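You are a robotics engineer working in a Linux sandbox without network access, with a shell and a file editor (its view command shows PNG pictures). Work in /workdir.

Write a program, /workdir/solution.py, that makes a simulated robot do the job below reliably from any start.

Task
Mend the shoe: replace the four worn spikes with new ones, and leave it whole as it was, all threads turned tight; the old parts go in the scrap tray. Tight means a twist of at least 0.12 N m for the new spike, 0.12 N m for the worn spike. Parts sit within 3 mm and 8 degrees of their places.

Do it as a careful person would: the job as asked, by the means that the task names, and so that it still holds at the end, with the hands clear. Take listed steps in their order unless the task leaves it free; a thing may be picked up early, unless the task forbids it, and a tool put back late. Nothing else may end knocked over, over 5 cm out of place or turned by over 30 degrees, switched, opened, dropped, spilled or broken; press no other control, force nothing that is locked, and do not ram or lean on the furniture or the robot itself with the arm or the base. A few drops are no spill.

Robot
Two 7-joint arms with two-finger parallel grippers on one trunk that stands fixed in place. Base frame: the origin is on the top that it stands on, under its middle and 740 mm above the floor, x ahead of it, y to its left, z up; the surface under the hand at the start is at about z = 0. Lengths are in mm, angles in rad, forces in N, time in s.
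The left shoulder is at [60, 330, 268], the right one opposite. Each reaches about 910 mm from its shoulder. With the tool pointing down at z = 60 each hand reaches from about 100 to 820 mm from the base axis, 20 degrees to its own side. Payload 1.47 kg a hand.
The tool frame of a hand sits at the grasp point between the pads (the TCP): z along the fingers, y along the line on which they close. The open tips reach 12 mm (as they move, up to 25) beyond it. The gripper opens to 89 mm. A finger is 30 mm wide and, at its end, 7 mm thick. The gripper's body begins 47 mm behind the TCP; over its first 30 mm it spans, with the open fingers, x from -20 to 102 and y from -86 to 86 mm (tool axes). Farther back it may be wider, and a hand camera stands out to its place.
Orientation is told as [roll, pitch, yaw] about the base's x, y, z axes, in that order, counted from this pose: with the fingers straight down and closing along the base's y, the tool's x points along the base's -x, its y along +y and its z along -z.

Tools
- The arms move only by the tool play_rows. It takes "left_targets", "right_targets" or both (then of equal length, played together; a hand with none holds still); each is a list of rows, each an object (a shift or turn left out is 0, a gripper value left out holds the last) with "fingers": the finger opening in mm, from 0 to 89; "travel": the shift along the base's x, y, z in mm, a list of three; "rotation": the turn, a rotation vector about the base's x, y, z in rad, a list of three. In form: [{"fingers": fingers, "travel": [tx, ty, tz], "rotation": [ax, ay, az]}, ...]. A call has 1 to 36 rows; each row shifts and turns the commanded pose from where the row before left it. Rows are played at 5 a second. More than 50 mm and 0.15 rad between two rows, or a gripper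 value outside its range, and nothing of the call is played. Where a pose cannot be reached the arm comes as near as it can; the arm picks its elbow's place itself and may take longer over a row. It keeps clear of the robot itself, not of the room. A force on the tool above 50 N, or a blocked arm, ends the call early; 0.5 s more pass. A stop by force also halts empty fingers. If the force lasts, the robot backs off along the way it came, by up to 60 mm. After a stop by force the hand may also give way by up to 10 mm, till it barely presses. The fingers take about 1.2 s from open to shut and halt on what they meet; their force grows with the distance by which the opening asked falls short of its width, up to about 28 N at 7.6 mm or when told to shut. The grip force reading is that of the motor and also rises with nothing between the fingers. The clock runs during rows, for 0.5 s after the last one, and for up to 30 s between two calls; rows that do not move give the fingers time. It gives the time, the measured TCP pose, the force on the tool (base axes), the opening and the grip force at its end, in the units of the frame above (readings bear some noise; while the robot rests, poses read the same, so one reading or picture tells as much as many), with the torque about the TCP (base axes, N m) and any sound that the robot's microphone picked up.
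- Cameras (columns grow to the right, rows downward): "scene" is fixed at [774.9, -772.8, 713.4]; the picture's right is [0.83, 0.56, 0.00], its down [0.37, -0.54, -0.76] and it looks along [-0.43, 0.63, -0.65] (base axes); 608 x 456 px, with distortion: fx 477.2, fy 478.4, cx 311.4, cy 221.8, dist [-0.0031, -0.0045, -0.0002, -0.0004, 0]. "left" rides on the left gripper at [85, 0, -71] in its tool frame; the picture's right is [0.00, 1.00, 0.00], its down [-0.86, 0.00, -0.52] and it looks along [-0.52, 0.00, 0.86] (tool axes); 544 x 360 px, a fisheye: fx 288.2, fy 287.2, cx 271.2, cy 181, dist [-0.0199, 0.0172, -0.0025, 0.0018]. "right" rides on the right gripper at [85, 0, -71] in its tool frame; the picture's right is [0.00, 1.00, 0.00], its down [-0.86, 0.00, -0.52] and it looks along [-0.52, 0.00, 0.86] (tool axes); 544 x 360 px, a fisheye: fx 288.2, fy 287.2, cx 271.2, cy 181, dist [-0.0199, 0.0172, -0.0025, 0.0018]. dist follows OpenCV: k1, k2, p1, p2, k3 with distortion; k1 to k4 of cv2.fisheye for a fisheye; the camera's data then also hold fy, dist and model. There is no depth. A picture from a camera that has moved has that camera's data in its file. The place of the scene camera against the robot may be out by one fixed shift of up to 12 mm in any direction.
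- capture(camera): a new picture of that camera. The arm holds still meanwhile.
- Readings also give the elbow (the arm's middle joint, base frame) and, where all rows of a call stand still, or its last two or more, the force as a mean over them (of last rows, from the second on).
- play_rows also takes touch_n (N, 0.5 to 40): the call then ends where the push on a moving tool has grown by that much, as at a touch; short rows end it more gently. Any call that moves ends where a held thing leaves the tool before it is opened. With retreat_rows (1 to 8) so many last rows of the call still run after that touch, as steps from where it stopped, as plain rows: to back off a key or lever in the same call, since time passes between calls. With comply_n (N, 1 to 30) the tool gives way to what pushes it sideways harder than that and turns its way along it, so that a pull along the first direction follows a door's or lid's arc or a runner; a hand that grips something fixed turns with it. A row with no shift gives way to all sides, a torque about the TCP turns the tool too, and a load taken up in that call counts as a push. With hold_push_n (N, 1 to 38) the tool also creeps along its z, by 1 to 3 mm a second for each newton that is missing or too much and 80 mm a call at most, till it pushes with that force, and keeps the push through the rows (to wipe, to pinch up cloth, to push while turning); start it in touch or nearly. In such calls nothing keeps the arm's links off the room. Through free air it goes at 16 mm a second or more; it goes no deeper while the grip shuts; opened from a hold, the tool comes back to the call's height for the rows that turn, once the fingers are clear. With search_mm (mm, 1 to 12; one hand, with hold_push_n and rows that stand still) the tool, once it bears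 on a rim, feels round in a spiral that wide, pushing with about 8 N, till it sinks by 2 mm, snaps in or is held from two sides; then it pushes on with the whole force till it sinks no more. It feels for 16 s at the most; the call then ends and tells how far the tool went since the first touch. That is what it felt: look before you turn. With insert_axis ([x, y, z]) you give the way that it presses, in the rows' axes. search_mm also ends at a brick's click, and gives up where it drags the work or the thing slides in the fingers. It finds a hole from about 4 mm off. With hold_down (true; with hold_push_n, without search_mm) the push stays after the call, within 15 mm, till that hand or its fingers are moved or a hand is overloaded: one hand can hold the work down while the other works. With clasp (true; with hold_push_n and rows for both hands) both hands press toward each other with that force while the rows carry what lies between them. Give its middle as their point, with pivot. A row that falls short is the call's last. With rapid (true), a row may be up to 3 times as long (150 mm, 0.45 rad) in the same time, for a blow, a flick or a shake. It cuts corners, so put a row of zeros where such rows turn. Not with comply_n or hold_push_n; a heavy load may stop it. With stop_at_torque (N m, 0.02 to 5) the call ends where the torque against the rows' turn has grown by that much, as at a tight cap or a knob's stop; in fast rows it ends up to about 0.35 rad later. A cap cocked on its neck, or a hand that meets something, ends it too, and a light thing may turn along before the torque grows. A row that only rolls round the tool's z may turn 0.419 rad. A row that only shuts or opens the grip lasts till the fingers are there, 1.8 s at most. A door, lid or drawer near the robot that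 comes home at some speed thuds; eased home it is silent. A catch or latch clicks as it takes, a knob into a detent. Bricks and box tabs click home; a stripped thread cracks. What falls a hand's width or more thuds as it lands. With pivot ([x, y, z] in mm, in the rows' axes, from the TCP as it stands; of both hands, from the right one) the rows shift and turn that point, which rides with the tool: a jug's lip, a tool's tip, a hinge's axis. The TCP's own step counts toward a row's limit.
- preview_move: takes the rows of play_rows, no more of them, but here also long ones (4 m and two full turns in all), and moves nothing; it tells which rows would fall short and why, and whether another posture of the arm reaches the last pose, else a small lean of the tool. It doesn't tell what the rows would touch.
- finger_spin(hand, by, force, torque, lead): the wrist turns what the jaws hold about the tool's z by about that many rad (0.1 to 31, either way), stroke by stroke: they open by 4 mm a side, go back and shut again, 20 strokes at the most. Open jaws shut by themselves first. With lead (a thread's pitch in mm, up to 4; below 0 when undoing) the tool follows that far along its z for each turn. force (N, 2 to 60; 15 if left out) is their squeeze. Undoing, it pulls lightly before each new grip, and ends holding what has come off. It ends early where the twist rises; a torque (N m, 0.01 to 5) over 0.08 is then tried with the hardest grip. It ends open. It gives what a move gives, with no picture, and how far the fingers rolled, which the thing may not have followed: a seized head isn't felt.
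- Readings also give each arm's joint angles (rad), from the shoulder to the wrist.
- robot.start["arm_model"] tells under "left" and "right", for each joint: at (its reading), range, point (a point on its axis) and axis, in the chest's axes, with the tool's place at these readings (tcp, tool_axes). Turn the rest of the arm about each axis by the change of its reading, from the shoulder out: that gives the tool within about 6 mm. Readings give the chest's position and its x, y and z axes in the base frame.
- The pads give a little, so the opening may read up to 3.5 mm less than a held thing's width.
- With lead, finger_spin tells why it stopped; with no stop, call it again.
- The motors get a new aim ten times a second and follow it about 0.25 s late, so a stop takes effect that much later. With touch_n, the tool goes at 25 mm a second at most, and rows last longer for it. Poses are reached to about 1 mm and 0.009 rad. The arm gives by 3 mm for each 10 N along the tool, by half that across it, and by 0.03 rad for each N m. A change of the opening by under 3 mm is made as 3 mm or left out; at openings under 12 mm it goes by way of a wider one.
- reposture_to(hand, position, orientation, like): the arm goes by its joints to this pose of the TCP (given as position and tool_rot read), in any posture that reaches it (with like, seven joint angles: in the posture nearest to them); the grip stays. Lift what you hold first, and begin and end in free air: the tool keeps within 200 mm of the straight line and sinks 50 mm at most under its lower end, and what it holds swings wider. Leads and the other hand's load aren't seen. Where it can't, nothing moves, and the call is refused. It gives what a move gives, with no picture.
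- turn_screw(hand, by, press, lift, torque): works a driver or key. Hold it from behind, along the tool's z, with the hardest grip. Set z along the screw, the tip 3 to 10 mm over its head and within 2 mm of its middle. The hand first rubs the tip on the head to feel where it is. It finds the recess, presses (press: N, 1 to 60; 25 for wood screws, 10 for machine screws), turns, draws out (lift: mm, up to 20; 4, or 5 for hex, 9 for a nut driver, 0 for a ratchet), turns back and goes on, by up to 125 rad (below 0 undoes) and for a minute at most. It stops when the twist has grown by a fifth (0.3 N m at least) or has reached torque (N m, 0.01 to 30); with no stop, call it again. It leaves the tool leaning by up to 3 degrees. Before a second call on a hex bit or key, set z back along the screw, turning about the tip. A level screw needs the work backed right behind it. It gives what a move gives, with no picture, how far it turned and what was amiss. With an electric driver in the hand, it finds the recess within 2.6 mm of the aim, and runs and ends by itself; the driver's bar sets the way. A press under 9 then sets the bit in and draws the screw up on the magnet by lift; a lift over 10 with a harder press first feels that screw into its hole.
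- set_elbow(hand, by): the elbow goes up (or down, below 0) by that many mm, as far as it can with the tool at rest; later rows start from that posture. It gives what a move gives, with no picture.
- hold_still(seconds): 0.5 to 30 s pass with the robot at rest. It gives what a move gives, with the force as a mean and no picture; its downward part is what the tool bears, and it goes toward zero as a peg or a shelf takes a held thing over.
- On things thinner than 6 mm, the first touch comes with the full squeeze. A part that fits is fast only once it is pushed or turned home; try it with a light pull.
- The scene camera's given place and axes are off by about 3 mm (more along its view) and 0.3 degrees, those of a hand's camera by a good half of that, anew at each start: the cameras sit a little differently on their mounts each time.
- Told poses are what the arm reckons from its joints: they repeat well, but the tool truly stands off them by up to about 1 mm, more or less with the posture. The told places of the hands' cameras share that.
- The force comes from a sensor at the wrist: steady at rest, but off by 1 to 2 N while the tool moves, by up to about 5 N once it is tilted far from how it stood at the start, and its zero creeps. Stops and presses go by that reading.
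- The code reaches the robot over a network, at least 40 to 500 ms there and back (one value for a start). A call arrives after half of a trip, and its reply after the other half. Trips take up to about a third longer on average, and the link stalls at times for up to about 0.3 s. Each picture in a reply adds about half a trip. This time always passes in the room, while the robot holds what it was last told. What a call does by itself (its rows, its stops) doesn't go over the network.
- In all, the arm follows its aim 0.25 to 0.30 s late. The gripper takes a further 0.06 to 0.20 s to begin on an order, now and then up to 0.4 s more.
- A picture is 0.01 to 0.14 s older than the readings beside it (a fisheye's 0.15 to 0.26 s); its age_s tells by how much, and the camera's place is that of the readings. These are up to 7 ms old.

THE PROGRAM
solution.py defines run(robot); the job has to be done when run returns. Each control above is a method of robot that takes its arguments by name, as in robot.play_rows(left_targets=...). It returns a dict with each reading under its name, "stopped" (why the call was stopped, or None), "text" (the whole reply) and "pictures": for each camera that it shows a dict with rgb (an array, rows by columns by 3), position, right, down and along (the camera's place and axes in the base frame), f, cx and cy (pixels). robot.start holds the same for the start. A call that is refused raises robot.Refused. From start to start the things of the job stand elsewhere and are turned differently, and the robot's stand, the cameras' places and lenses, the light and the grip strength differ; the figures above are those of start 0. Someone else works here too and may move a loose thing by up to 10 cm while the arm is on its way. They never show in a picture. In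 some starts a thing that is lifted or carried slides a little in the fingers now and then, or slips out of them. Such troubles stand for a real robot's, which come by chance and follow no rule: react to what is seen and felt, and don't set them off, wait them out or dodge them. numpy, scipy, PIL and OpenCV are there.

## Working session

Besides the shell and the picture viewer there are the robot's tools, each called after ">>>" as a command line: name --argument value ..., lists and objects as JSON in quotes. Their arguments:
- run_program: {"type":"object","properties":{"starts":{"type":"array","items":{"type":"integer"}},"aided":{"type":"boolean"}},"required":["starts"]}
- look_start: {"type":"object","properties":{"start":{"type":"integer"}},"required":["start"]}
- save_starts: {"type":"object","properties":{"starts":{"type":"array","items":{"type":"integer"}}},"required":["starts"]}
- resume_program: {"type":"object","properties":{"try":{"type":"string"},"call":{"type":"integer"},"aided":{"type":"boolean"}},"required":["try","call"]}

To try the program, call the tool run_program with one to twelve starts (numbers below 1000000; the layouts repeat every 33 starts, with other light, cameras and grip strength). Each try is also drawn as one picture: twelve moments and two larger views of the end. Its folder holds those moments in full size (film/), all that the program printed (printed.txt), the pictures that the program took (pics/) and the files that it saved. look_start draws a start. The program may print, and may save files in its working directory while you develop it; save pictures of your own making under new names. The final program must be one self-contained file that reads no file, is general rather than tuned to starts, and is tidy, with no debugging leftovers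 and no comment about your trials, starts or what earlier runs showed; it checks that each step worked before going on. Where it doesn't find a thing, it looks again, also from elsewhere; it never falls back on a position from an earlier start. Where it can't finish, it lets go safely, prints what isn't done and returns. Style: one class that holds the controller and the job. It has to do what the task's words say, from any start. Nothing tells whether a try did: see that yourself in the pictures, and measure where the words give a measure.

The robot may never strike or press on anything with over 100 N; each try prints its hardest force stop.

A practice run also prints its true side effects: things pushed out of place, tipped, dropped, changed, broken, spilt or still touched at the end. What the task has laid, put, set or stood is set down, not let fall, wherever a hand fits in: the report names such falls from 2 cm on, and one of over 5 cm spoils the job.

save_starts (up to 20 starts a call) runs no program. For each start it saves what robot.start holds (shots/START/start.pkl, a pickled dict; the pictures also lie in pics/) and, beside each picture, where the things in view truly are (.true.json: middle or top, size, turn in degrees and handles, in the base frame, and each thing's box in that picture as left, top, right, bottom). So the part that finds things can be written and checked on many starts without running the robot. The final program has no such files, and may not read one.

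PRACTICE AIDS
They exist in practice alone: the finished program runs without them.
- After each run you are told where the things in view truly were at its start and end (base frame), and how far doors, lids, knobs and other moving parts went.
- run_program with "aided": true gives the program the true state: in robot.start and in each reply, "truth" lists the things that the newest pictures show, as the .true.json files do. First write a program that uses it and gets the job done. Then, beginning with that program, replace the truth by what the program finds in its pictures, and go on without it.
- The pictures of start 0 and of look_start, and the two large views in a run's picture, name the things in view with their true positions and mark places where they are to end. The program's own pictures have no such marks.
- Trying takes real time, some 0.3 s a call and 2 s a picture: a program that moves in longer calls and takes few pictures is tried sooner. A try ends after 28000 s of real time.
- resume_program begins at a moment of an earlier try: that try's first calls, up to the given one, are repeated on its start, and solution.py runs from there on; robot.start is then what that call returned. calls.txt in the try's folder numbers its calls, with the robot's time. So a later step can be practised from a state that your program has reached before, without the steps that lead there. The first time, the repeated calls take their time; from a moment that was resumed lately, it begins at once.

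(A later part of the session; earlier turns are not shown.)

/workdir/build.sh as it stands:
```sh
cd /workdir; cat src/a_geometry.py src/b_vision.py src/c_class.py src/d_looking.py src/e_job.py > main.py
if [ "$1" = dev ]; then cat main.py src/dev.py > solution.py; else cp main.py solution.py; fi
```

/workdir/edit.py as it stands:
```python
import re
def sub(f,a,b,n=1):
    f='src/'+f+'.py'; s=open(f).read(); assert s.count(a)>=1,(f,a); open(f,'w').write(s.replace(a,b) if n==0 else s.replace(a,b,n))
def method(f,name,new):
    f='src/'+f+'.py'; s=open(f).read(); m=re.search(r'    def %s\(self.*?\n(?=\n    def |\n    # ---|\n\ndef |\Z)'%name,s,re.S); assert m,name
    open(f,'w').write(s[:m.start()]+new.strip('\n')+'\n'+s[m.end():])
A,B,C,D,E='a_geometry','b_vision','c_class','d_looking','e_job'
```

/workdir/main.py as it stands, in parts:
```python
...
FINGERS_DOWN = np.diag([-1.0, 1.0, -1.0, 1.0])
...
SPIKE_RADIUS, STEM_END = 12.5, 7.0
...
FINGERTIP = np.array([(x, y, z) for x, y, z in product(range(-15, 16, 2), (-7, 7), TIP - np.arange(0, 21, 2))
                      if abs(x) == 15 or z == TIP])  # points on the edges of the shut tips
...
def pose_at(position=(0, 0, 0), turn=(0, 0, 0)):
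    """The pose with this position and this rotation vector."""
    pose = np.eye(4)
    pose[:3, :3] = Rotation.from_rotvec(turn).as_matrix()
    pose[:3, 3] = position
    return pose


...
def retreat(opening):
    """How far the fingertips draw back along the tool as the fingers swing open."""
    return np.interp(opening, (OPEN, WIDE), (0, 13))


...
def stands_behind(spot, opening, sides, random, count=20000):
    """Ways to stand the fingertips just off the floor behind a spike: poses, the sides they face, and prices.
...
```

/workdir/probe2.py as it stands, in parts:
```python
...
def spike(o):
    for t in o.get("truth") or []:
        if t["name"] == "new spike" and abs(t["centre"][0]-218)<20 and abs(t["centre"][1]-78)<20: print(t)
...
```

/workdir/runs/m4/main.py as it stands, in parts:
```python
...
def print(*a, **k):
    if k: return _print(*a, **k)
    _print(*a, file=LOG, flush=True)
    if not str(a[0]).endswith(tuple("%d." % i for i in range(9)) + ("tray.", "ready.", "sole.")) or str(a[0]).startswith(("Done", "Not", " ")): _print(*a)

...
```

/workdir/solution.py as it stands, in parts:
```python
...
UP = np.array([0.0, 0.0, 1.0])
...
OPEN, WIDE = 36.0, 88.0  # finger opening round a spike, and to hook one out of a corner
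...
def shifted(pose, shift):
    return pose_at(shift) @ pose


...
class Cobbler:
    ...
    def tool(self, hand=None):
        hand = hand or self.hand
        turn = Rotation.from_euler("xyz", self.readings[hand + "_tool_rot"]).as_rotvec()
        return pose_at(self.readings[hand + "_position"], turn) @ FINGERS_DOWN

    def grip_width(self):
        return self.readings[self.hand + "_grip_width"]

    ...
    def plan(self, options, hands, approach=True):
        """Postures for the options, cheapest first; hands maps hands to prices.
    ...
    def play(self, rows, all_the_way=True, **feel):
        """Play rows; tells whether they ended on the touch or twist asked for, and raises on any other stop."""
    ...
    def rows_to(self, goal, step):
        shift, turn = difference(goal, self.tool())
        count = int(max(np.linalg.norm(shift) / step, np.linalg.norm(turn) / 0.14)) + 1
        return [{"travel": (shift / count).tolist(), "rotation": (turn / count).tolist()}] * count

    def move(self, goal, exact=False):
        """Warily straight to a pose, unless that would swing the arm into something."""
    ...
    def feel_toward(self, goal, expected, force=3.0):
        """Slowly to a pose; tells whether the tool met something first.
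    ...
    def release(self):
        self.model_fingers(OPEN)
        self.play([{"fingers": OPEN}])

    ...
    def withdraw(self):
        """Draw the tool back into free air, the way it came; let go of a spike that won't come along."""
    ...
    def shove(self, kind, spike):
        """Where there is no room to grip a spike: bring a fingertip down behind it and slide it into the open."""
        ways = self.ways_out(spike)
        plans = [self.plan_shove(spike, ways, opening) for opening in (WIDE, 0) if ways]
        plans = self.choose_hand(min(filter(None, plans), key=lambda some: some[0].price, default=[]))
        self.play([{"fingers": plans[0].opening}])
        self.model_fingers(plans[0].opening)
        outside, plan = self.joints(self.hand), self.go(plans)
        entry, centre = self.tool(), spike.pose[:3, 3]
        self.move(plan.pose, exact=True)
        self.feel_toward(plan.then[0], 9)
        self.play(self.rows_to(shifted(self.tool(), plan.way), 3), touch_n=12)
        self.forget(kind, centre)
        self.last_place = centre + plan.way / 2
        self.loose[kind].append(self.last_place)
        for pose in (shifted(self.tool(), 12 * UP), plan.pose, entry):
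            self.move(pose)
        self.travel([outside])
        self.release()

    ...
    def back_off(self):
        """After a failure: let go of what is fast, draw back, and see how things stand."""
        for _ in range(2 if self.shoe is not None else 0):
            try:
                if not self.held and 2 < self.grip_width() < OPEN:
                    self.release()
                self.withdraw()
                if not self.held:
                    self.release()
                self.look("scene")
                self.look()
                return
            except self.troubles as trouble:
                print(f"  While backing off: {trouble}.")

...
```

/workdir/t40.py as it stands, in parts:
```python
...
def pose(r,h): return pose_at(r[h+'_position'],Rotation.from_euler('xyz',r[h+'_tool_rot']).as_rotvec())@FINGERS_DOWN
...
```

```bash
cd /workdir && cat > ed37.py <<'EOF'
from edit import *
sub(E,'''        entry, centre = self.tool(), spike.pose[:3, 3]
        self.move(plan.pose, exact=True)
        self.feel_toward(plan.then[0], 9)
        self.play(self.rows_to(shifted(self.tool(), plan.way), 3), touch_n=12)
''','''        entry, centre = self.tool(), spike.pose[:3, 3]
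        self.move(plan.pose, exact=True)
        self.feel_toward(plan.then[0], 9)
        stand = self.tool()
        self.play(self.rows_to(shifted(stand, plan.way), 3), all_the_way=False, touch_n=12)
''')
sub(E,"for pose in (shifted(self.tool(), 12 * UP), plan.pose, entry):","for pose in (shifted(stand, 2 * UP), plan.pose, entry):")
sub(E,'''                if not self.held and 2 < self.grip_width() < OPEN:
                    self.release()
                self.withdraw()
                if not self.held:
                    self.release()
''','''                if not self.held and 2 < self.grip_width() < OPEN - 2:
                    self.release()
                self.withdraw()
                if not self.held and abs(self.grip_width() - OPEN) > 2:
                    self.release()
''')
EOF
python ed37.py && sh build.sh && awk 'length>120{print FILENAME": "FNR": "length}' solution.py; python -m pyflakes solution.py 2>/dev/null; cat mock2.sh; sh mock2.sh > /dev/null 2>&1; cat mock_c.txt mock_d.txt
```

```text
solution.py: 551: 121
# mock2.sh : all 33 layouts on two cores -> mock_c.txt, mock_d.txt
cd /workdir; pkill -f mock.py; export OMP_NUM_THREADS=1; cp main.py mock.py cam.py truth.py m/; cd m
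nohup python mock.py $(seq 0 2 32) > ../mock_c.txt 2>&1 &
nohup python mock.py $(seq 1 2 32) > ../mock_d.txt 2>&1 &
```

```bash
cd /workdir && sed -n 1,226p src/b_vision.py; sed -n '/^def stands_behind/,/^def amended/p' src/b_vision.py
```

```text
# ------------------------------------------------------------------------------------------------ vision

def project(view, points):
    """Pixels (column, row) of points."""
    x, y, z = np.moveaxis((np.asarray(points, float) - view.pose[:3, 3]) @ view.pose[:3, :3], -1, 0)
    k = view.dist
    if view.fisheye:
        off = np.hypot(x, y) + 1e-9
        angle = np.arctan2(off, z)
        scale = angle * np.polyval([k[3], k[2], k[1], k[0], 1], angle ** 2) / off
    else:
        z = np.maximum(z, 1)
        scale = np.polyval([k[4], k[1], k[0], 1], np.minimum((x ** 2 + y ** 2) / z ** 2, 2)) / z
    return np.stack([view.matrix[0, 2] + view.matrix[0, 0] * x * scale,
                     view.matrix[1, 2] + view.matrix[1, 1] * y * scale], -1)


def rays(view, pixels):
    undistort = cv2.fisheye.undistortPoints if view.fisheye else cv2.undistortPoints
    flat = undistort(np.array(pixels, float).reshape(-1, 1, 2), view.matrix, view.dist).reshape(-1, 2)
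    return (unit(np.c_[flat, np.ones(len(flat))]) @ view.pose[:3, :3].T).reshape(*np.shape(pixels)[:-1], 3)


def at_height(view, pixels, height):
    """Where the pixels' rays come down to a height; very far away if they don't."""
    ways, origin = rays(view, pixels), view.pose[:3, 3]
    return origin + ways * ((height - origin[2]) / np.minimum(ways[..., 2:], -1e-3))


def in_frame(view, points, border):
    pixels = project(view, points)
    return np.all((pixels >= border) & (pixels < np.array(view.size) - border), axis=-1)


def coarse_pixels(view):
    return np.stack(np.meshgrid(*(np.arange(1.5, length, 4) for length in view.size)), -1)


def full_size(view, coarse):
    return cv2.resize(coarse.astype(np.float32), view.size, interpolation=cv2.INTER_LINEAR)


def read_picture(camera, picture, correction):
    """A view: the camera's data, and masks of the colours once the bench has been made grey."""
    told = pose_at(picture["position"])
    told[:3, :3] = np.transpose([picture["right"], picture["down"], picture["along"]])
    matrix = np.diag([picture["f"], picture.get("fy", picture["f"]), 1.0])
    matrix[:2, 2] = picture["cx"], picture["cy"]
    fisheye = picture.get("model") == "fisheye"
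    view = Record(camera=camera, told=told, pose=told @ correction, matrix=matrix, fisheye=fisheye,
                  dist=np.array(picture.get("dist", np.zeros(5)), float), size=picture["rgb"].shape[1::-1])
    image = cv2.GaussianBlur(picture["rgb"].astype(np.float32) / 255, (0, 0), 0.6)
    _, saturation, value = cv2.split(cv2.cvtColor(image, cv2.COLOR_RGB2HSV))
    nearby = distance(at_height(view, coarse_pixels(view), 0), (300, 0, 0)) < 700
    grey = (saturation < 0.3) & (value > 0.15) & (value < 0.9) & (full_size(view, nearby) > 0.5)
    if grey.sum() > 2000:
        image /= np.median(image[grey] / image[grey].mean(1, keepdims=True), axis=0)
    hue, saturation, value = cv2.split(cv2.cvtColor(image, cv2.COLOR_RGB2HSV))
    hue = (hue + 180) % 360 - 180
    by_light = partial(np.interp, value, (0.05, 0.1, 0.17, 0.3, 0.5))  # shadow makes colours deeper and redder
    leather = (hue > 19) & (saturation < 0.69) & (value < 0.58)
    orange = ((hue > by_light((4, 6.5, 9, 10.5, 10.5))) & (hue < by_light((18, 19, 21, 23, 26))) & ~leather
              & (saturation > by_light((0.75, 0.68, 0.6, 0.56, 0.56))) & (value > 0.03))
    tan = (hue > 24) & (hue < 47) & (saturation > by_light((0.5, 0.43, 0.36, 0.28, 0.25))) & (value > 0.05) & ~orange
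    red = (hue > -12) & (hue <= 10.5) & (saturation > 0.3) & (value > 0.1) & ~orange
    clean = lambda mask: cv2.medianBlur(mask.astype(np.uint8), 3) > 0
    view.masks = {"new": clean(orange), "worn": clean(tan), "block": clean(tan), "tray": clean(red)}
    return view


def blobs(view, mask, height):
    """The patches of a mask as (point at that height, area in square mm across the line of sight)."""
    _, _, stats, centres = cv2.connectedComponentsWithStats(mask.astype(np.uint8))
    kept = np.flatnonzero(stats[1:, cv2.CC_STAT_AREA] >= 12) + 1
    if not len(kept):
        return []
    centres = centres[kept]
    points, middle = at_height(view, centres, height), rays(view, centres)
    across, down = (rays(view, centres + step) - middle for step in ((1, 0), (0, 1)))
    spread = np.linalg.norm(np.cross(across, down), axis=1)
    return list(zip(points, stats[kept, cv2.CC_STAT_AREA] * spread * distance(points, view.pose[:3, 3]) ** 2))


def shape_of(kind):
    """Convex parts whose union is the thing's coloured body, and a spike's metal stem."""
    def drum(radius, bottom, top):
        return [(radius * np.cos(a), radius * np.sin(a), z) for a in np.arange(16) * np.pi / 8 for z in (bottom, top)]

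    stem = []
    if kind in PRONG_TOP:
        prong = [(r, side * half, z) for side in (1, -1)
                 for z, half, radii in ((0, 3.4, (7.5, 12.2)), (PRONG_TOP[kind], 2.3, (9.2, 12.2))) for r in radii]
        parts = [drum(12, -2.5, 2.5)] + [carry(pose_at(turn=k * np.pi / 3 * UP), prong) for k in range(6)]
        stem = drum(3.5, -STEM_END, -2.5)
    else:
        half = np.array(TRAY_SIZE if kind == "tray" else BLOCK_SIZE) / 2
        parts = [[half * corner for corner in product((-1, -0.5, 0, 0.5, 1), (-1, -0.5, 0, 0.5, 1), (-1, 1))]]
    ends = np.cumsum([0] + [len(part) for part in parts])
    return Record(points=np.array([point for part in parts + [stem] for point in part]),
                  parts=[slice(a, b) for a, b in zip(ends, ends[1:])], stem=slice(ends[-1], None) if stem else None)


SHAPES = {kind: shape_of(kind) for kind in ("new", "worn", "tray", "block")}


def lowest_point(kind, pose):
    return carry(pose, SHAPES[kind].points)[:, 2].min()


def cut_patch(view, kind, pose, known):
    """The part of a view round a thing, scaled to a handy size; known masks the pixels that count."""
    pixels = project(view, carry(pose, SHAPES[kind].points))
    pad = 0.3 * np.ptp(pixels, axis=0).max() + 3
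    left, top = np.clip(pixels.min(0) - pad, 0, np.array(view.size) - 4).astype(int)
    right, bottom = np.clip(pixels.max(0) + pad, (left + 4, top + 4), view.size).astype(int)
    size = np.maximum(np.array([right - left, bottom - top]) * 64 // max(right - left, bottom - top, 40), 4)
    crop = lambda mask: cv2.resize(mask[top:bottom, left:right].astype(np.float32), size, interpolation=cv2.INTER_AREA)
    return Record(view=view, corner=np.array([left, top]), zoom=size / (right - left, bottom - top), size=size,
                  seen=crop(view.masks[kind]), known=crop(known) > 0.9)


def silhouette(patch, kind, pose, swell=1.0):
    shape, fine = SHAPES[kind], 4
    pixels = project(patch.view, carry(pose, shape.points * swell))
    pixels = np.clip(((pixels + 0.5 - patch.corner) * patch.zoom * fine - 0.5) * 8, -1e5, 1e5).astype(np.int32)
    canvas = np.zeros(patch.size[::-1] * fine, np.uint8)
    for part in shape.parts:
        cv2.fillConvexPoly(canvas, cv2.convexHull(pixels[part]), 255, shift=3)
    if shape.stem and (patch.view.pose[:3, 3] - pose[:3, 3]) @ pose[:3, 2] < 0:
        cv2.fillConvexPoly(canvas, cv2.convexHull(pixels[shape.stem]), 0, shift=3)
    return cv2.resize(canvas, patch.size, interpolation=cv2.INTER_AREA).astype(np.float32) / 255


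def fit_pose(patches, kind, guess, slack, axes=np.eye(3), rounds=8):
    """Move a thing till its silhouettes match; gives the pose and the share that still doesn't match.

    slack tells how far the guess may be off: along the three axes, about them, and about its own z.
    """
    slack = np.append(slack, 0.03)
    free, nudge = np.flatnonzero(slack), np.array([0.5 if kind in PRONG_TOP else 3] * 3 + [0.05] * 4 + [0.02])

    def drawn(change):
        pose = pose_at(turn=axes @ change[3:6]) @ guess @ pose_at(turn=change[6] * UP)
        pose[:3, 3] = guess[:3, 3] + axes @ change[:3]
        return pose, [silhouette(patch, kind, pose, 1 + change[7]) for patch in patches]

    def errors(change):
        misses = [cv2.GaussianBlur((image - patch.seen) * patch.known, (0, 0), 1.0).ravel()
                  for image, patch in zip(drawn(change)[1], patches)]
        return np.concatenate(misses + [0.7 * change[free] / slack[free]])

    change = np.zeros(8)
    error = errors(change)
    for _ in range(rounds):
        slopes = np.transpose([(errors(change + nudge * (np.arange(8) == k)) - error) / nudge[k] for k in free])
        step = np.zeros(8)
        step[free] = np.linalg.solve(slopes.T @ slopes, -slopes.T @ error)
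        trials = [(errors(change + share * step), change + share * step) for share in (2.5, 1, 0.4)]
        better, moved = min(trials, key=lambda trial: trial[0] @ trial[0])
        if better @ better > 0.995 * error @ error:
            break
        error, change = better, moved
    pose, images = drawn(change)
    wrong = sum((np.abs(image - patch.seen) * patch.known).sum() for image, patch in zip(images, patches))
    whole = sum((np.maximum(image, patch.seen) * patch.known).sum() for image, patch in zip(images, patches))
    return Record(pose=pose, misfit=(wrong + 5) / (whole + 5))


def best_fit(patches, kind, guesses, slack, axes=np.eye(3), finish=1):
    """Try every guess briefly and finish the most promising ones."""
    misfit = lambda fit: fit.misfit
    fits = sorted((fit_pose(patches, kind, guess, slack, axes, 3) for guess in guesses), key=misfit)
    return min((fit_pose(patches, kind, fit.pose, slack, axes) for fit in fits[:finish + len(fits) // 12]), key=misfit)


def spun(pose, count=3):
    """A spike's pose with its prongs set in some different ways."""
    return [pose @ pose_at(turn=k * np.pi / 3 / count * UP) for k in range(count)]


def match_sole(view):
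    """The shoe's pose that puts most of its sockets under spikes in this view, and their number."""
    found = [(point[:2], kind) for kind in PRONG_TOP for point, area in blobs(view, view.masks[kind], SEATED + 1)
             if 180 < area < 900 and distance(point, 0) < 1200]
    spots = np.array([point for point, _ in found])
    best = (0, None)
    for (a, kind), (b, _) in combinations(found, 2):
        for first, second in permutations(SOCKETS, 2) if kind == "new" else ():
            if abs(distance(a, b) - distance(first, second)) > 9:
                continue
            turn = np.arctan2(*(b - a)[::-1]) - np.arctan2(*(second - first)[::-1])
            pose = pose_at((*(a + b) / 2, 0), turn * UP) @ pose_at((*-(first + second) / 2, 0))
            misses = distance(carry(pose, np.c_[SOCKETS, np.zeros(8)])[:, None, :2], spots).min(1)
            score = np.maximum(0, 1 - (misses / 12) ** 2).sum()
            if score > best[0]:
                best = (score, pose)
    return best


# ------------------------------------------------------------------------------------ gripping a spike

def upright_in(inside):
    """Whether a spike, posed in the tool frame, is held so that it can be screwed in."""
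    return inside[2, 2] < -np.cos(0.14) and abs(inside[0, 3]) < 4 and inside[2, 3] > TIP - BITE - 3


def put_downs(kind, inside):
    """Ways to set a held spike on a floor, best first: (price, the tool's pitch, its height over the floor).

    The price grows with the fall and, for a new spike, with the number of grips that righting it will take.
    """
    righting = np.arctan2(inside[0, 2], -inside[2, 2])
    ways = []
    for pitch in np.append(PITCHES, np.clip(righting, PITCHES.min(), PITCHES.max())):
        tool = tool_pose((0, 0, 0), 0, pitch)
        spike = tool @ inside
        under_spike, under_pads = -lowest_point(kind, spike), TIP * np.cos(pitch) + 15 * abs(np.sin(pitch)) + 1.5
        price = 0.4 * abs(pitch) + 0.2 * max(0, under_pads - under_spike)
        if kind == "new":
            price += np.interp(np.degrees(tilt(spike)), (0, 12, 22, 55, 75, 104, 120), (0, 1, 3, 3.3, 6, 6.3, 10))
        ways.append((price, pitch, max(under_spike, under_pads)))
    return sorted(ways)


def stands_behind(spot, opening, sides, random, count=20000):
    """Ways to stand the fingertips just off the floor behind a spike: poses, the sides they face, and prices.

    Shut fingers push the spike ahead of them; of open ones, one draws it toward the other.
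    """
    side, quarter = random.choice(sides, count), random.choice((1, 3) if opening else (0, 1, 1, 2, 3, 3), count)
    skew, pitch, roll, aside, gap = random.uniform((-0.25, -0.6, -0.6, -3, 0.5), (0.25, 1, 0.6, 3, 3), (count, 5)).T
    flat = quarter % 2  # the flat of a finger leads, not its edge
    pitch, roll = pitch * (random.random(count) < 0.8), roll * flat * (random.random(count) < 0.7) * (not opening)
    skew, aside = skew * flat, aside * (1 + 2 * flat * (np.abs(pitch) < 0.1))
    turns = Rotation.from_euler("xyz", np.c_[roll, pitch, skew + quarter * np.pi / 2]).as_matrix() @ FINGERS_DOWN[:3, :3]
    ahead, across, up = np.moveaxis(turns @ (FINGERTIP - retreat(opening) * UP).T, 1, 0)
    lowest = up.min(1)
    farthest = lambda values, height: np.where(up < lowest[:, None] + height, values, -np.inf).max(1)
    front, middle = farthest(ahead, 2.5), (farthest(across, 6) - farthest(-across, 6)) / 2
    poses = np.tile(np.eye(4), (count, 1, 1))
    poses[:, :3, :3] = turns
    poses[:, :3, 3] = np.c_[-front - SPIKE_RADIUS - gap, aside - middle, 3 - lowest]
    poses[:, :3, 3] += (opening / 2 + 7) * bool(opening) * turns[:, :, 1] * np.sign(turns[:, :1, 1])
    facing = np.array([pose_at(spot, step * np.pi / 12 * UP) for step in range(24)])
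    prices = (0.4 * np.abs(pitch) + np.abs(roll) + 2 * np.abs(skew) + 0.1 * np.abs(aside) + 0.3 * (3 - gap)
              + 0.15 * (farthest(ahead, 11) - front))
    return facing[side] @ poses, side, prices


def amended(record, **changes):
```

```bash
cd /workdir && python - <<'EOF'
s=open('src/b_vision.py').read()
a=s.index('def stands_behind'); b=s.index('def amended')
s=s[:a]+'''def stands_behind(spot, opening, sides, random, count=20000):
    """Random ways to stand the fingertips just off the floor behind a spike: poses, the sides they face, prices.

    Shut fingers push the spike ahead of them; of open ones, one draws it toward the other.
    """
    side, quarter = random.choice(sides, count), random.choice((1, 3) if opening else (0, 1, 1, 2, 3, 3), count)
    skew, pitch, roll, aside, gap = random.uniform((-0.25, -0.6, -0.6, -3, 0.5), (0.25, 1, 0.6, 3, 3), (count, 5)).T
    flat = quarter % 2  # the flat of a finger leads, not its edge
    skew *= flat
    pitch *= random.random(count) < 0.8
    roll *= flat * (random.random(count) < 0.7) * (not opening)
    aside *= 1 + 2 * flat * (np.abs(pitch) < 0.1)
    poses = np.tile(np.eye(4), (count, 1, 1))
    poses[:, :3, :3] = Rotation.from_euler("xyz", np.c_[roll, pitch, skew + quarter * np.pi / 2]).as_matrix()
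    poses = poses @ FINGERS_DOWN
    ahead, across, up = np.moveaxis(poses[:, :3, :3] @ (FINGERTIP - retreat(opening) * UP).T, 1, 0)
    lowest = up.min(1)
    farthest = lambda values, height: np.where(up < lowest[:, None] + height, values, -np.inf).max(1)
    front, middle = farthest(ahead, 2.5), (farthest(across, 6) - farthest(-across, 6)) / 2
    poses[:, :3, 3] = np.c_[-front - SPIKE_RADIUS - gap, aside - middle, 3 - lowest]
    if opening:
        poses[:, :3, 3] += (opening / 2 + 7) * poses[:, :3, 1] * np.sign(poses[:, :1, 1])
    facing = np.array([pose_at(spot, step * np.pi / 12 * UP) for step in range(24)])
    overhang = farthest(ahead, 11) - front
    prices = np.abs(np.c_[pitch, roll, skew, aside, 3 - gap, overhang]) @ (0.4, 1, 2, 0.1, 0.3, 0.15)
    return facing[side] @ poses, side, prices


'''+s[b:]
open('src/b_vision.py','w').write(s)
EOF
cp main.py old_main.py; sh build.sh; python - <<'EOF'
import numpy as np, main, old_main
for op in (0,88.):
    a=main.stands_behind(np.array([1.,2,0]),op,[1,5],np.random.default_rng(1)); b=old_main.stands_behind(np.array([1.,2,0]),op,[1,5],np.random.default_rng(1))
    print([np.abs(x-y).max() for x,y in zip(a,b)])
EOF
rm old_main.py; awk 'length>120{print FILENAME": "FNR": "length}' solution.py; sleep 540; cat mock_c.txt mock_d.txt
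```

```text
[np.float64(0.0), np.int64(0), np.float64(8.881784197001252e-16)]
[np.float64(0.0), np.int64(0), np.float64(4.440892098500626e-16)]
0 OK  sim 647s calls 330 pics 42 minclear 16.7 top 333 edge 117 falls [] cpu 50s
2 OK  sim 668s calls 339 pics 41 minclear 16.8 top 325 edge 110 falls [] cpu 49s
4 OK  sim 631s calls 324 pics 37 minclear 14.5 top 279 edge 176 falls [] cpu 54s
6 OK  sim 671s calls 344 pics 42 minclear 16.1 top 324 edge 149 falls [] cpu 49s
8 OK  sim 771s calls 391 pics 46 minclear 10.1 top 297 edge 74 falls [] cpu 90s
        [shove] 88.0 right
10 OK  sim 676s calls 344 pics 41 minclear 8.6 top 334 edge 209 falls [] cpu 66s
12 OK  sim 612s calls 310 pics 34 minclear 10.1 top 297 edge 158 falls [] cpu 49s
14 OK  sim 624s calls 321 pics 36 minclear 14.5 top 249 edge 168 falls [] cpu 59s
16 OK  sim 597s calls 306 pics 34 minclear 16.8 top 282 edge 261 falls [] cpu 52s
1 OK  sim 664s calls 333 pics 38 minclear 13.4 top 307 edge 230 falls [] cpu 52s
3 OK  sim 584s calls 301 pics 34 minclear 12.1 top 328 edge 279 falls [] cpu 47s
5 OK  sim 649s calls 331 pics 39 minclear 9.5 top 283 edge 194 falls [] cpu 46s
7 OK  sim 737s calls 362 pics 43 minclear 11.8 top 333 edge 102 falls [] cpu 76s
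        [shove] 0 right
9 OK  sim 589s calls 301 pics 34 minclear 12.3 top 277 edge 252 falls [] cpu 45s
11 OK  sim 683s calls 346 pics 41 minclear 9.9 top 326 edge 171 falls [] cpu 57s
13 OK  sim 697s calls 346 pics 41 minclear 12.2 top 403 edge 234 falls [] cpu 50s
        [shove] 0 left
15 OK  sim 737s calls 368 pics 45 minclear 8.9 top 324 edge 105 falls [] cpu 70s
17 OK  sim 605s calls 308 pics 33 minclear 15.5 top 310 edge 184 falls [] cpu 51s
```

```bash
cd /workdir && sleep 480; tail -n +11 mock_c.txt; tail -n +12 mock_d.txt; pgrep -f mock.py
```

```text
18 OK  sim 611s calls 315 pics 36 minclear 20.8 top 243 edge 245 falls [] cpu 46s
20 OK  sim 728s calls 365 pics 47 minclear 16.7 top 360 edge -279 falls [] cpu 122s
22 OK  sim 830s calls 418 pics 54 minclear 6.5 top 243 edge 209 falls [] cpu 125s
       That failed: no hand can get there.
        [shove] 0 right
        [shove] 88.0 left
24 OK  sim 675s calls 343 pics 42 minclear 16.8 top 300 edge 106 falls [] cpu 60s
26 OK  sim 770s calls 381 pics 42 minclear 6.7 top 333 edge 116 falls [] cpu 90s
        [shove] 0 left
28 OK  sim 638s calls 327 pics 37 minclear 16.0 top 318 edge 249 falls [] cpu 57s
19 OK  sim 678s calls 348 pics 40 minclear 12.1 top 281 edge 122 falls [] cpu 73s
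21 OK  sim 629s calls 323 pics 34 minclear 12.5 top 261 edge 67 falls [] cpu 96s
23 OK  sim 646s calls 332 pics 38 minclear 12.9 top 326 edge 209 falls [] cpu 68s
25 OK  sim 705s calls 347 pics 42 minclear 12.8 top 335 edge 223 falls [] cpu 65s
27 OK  sim 646s calls 331 pics 36 minclear 13.1 top 325 edge 209 falls [] cpu 67s
29 OK  sim 631s calls 325 pics 38 minclear 16.7 top 282 edge 89 falls [] cpu 62s
31 OK  sim 640s calls 324 pics 40 minclear 11.8 top 331 edge 161 falls [] cpu 57s
12525
```

```bash
cd /workdir && sh build.sh && rm -rf src_035 && cp -r src src_035 && grep -c "development wrapper" solution.py; md5sum solution.py; sleep 60; tail -n 2 mock_c.txt
```

```text
0
f66bbd9545888882e056756053d768e3  solution.py
30 OK  sim 676s calls 342 pics 42 minclear 14.4 top 251 edge 137 falls [] cpu 55s
32 OK  sim 589s calls 303 pics 35 minclear 9.3 top 325 edge 285 falls [] cpu 48s
```

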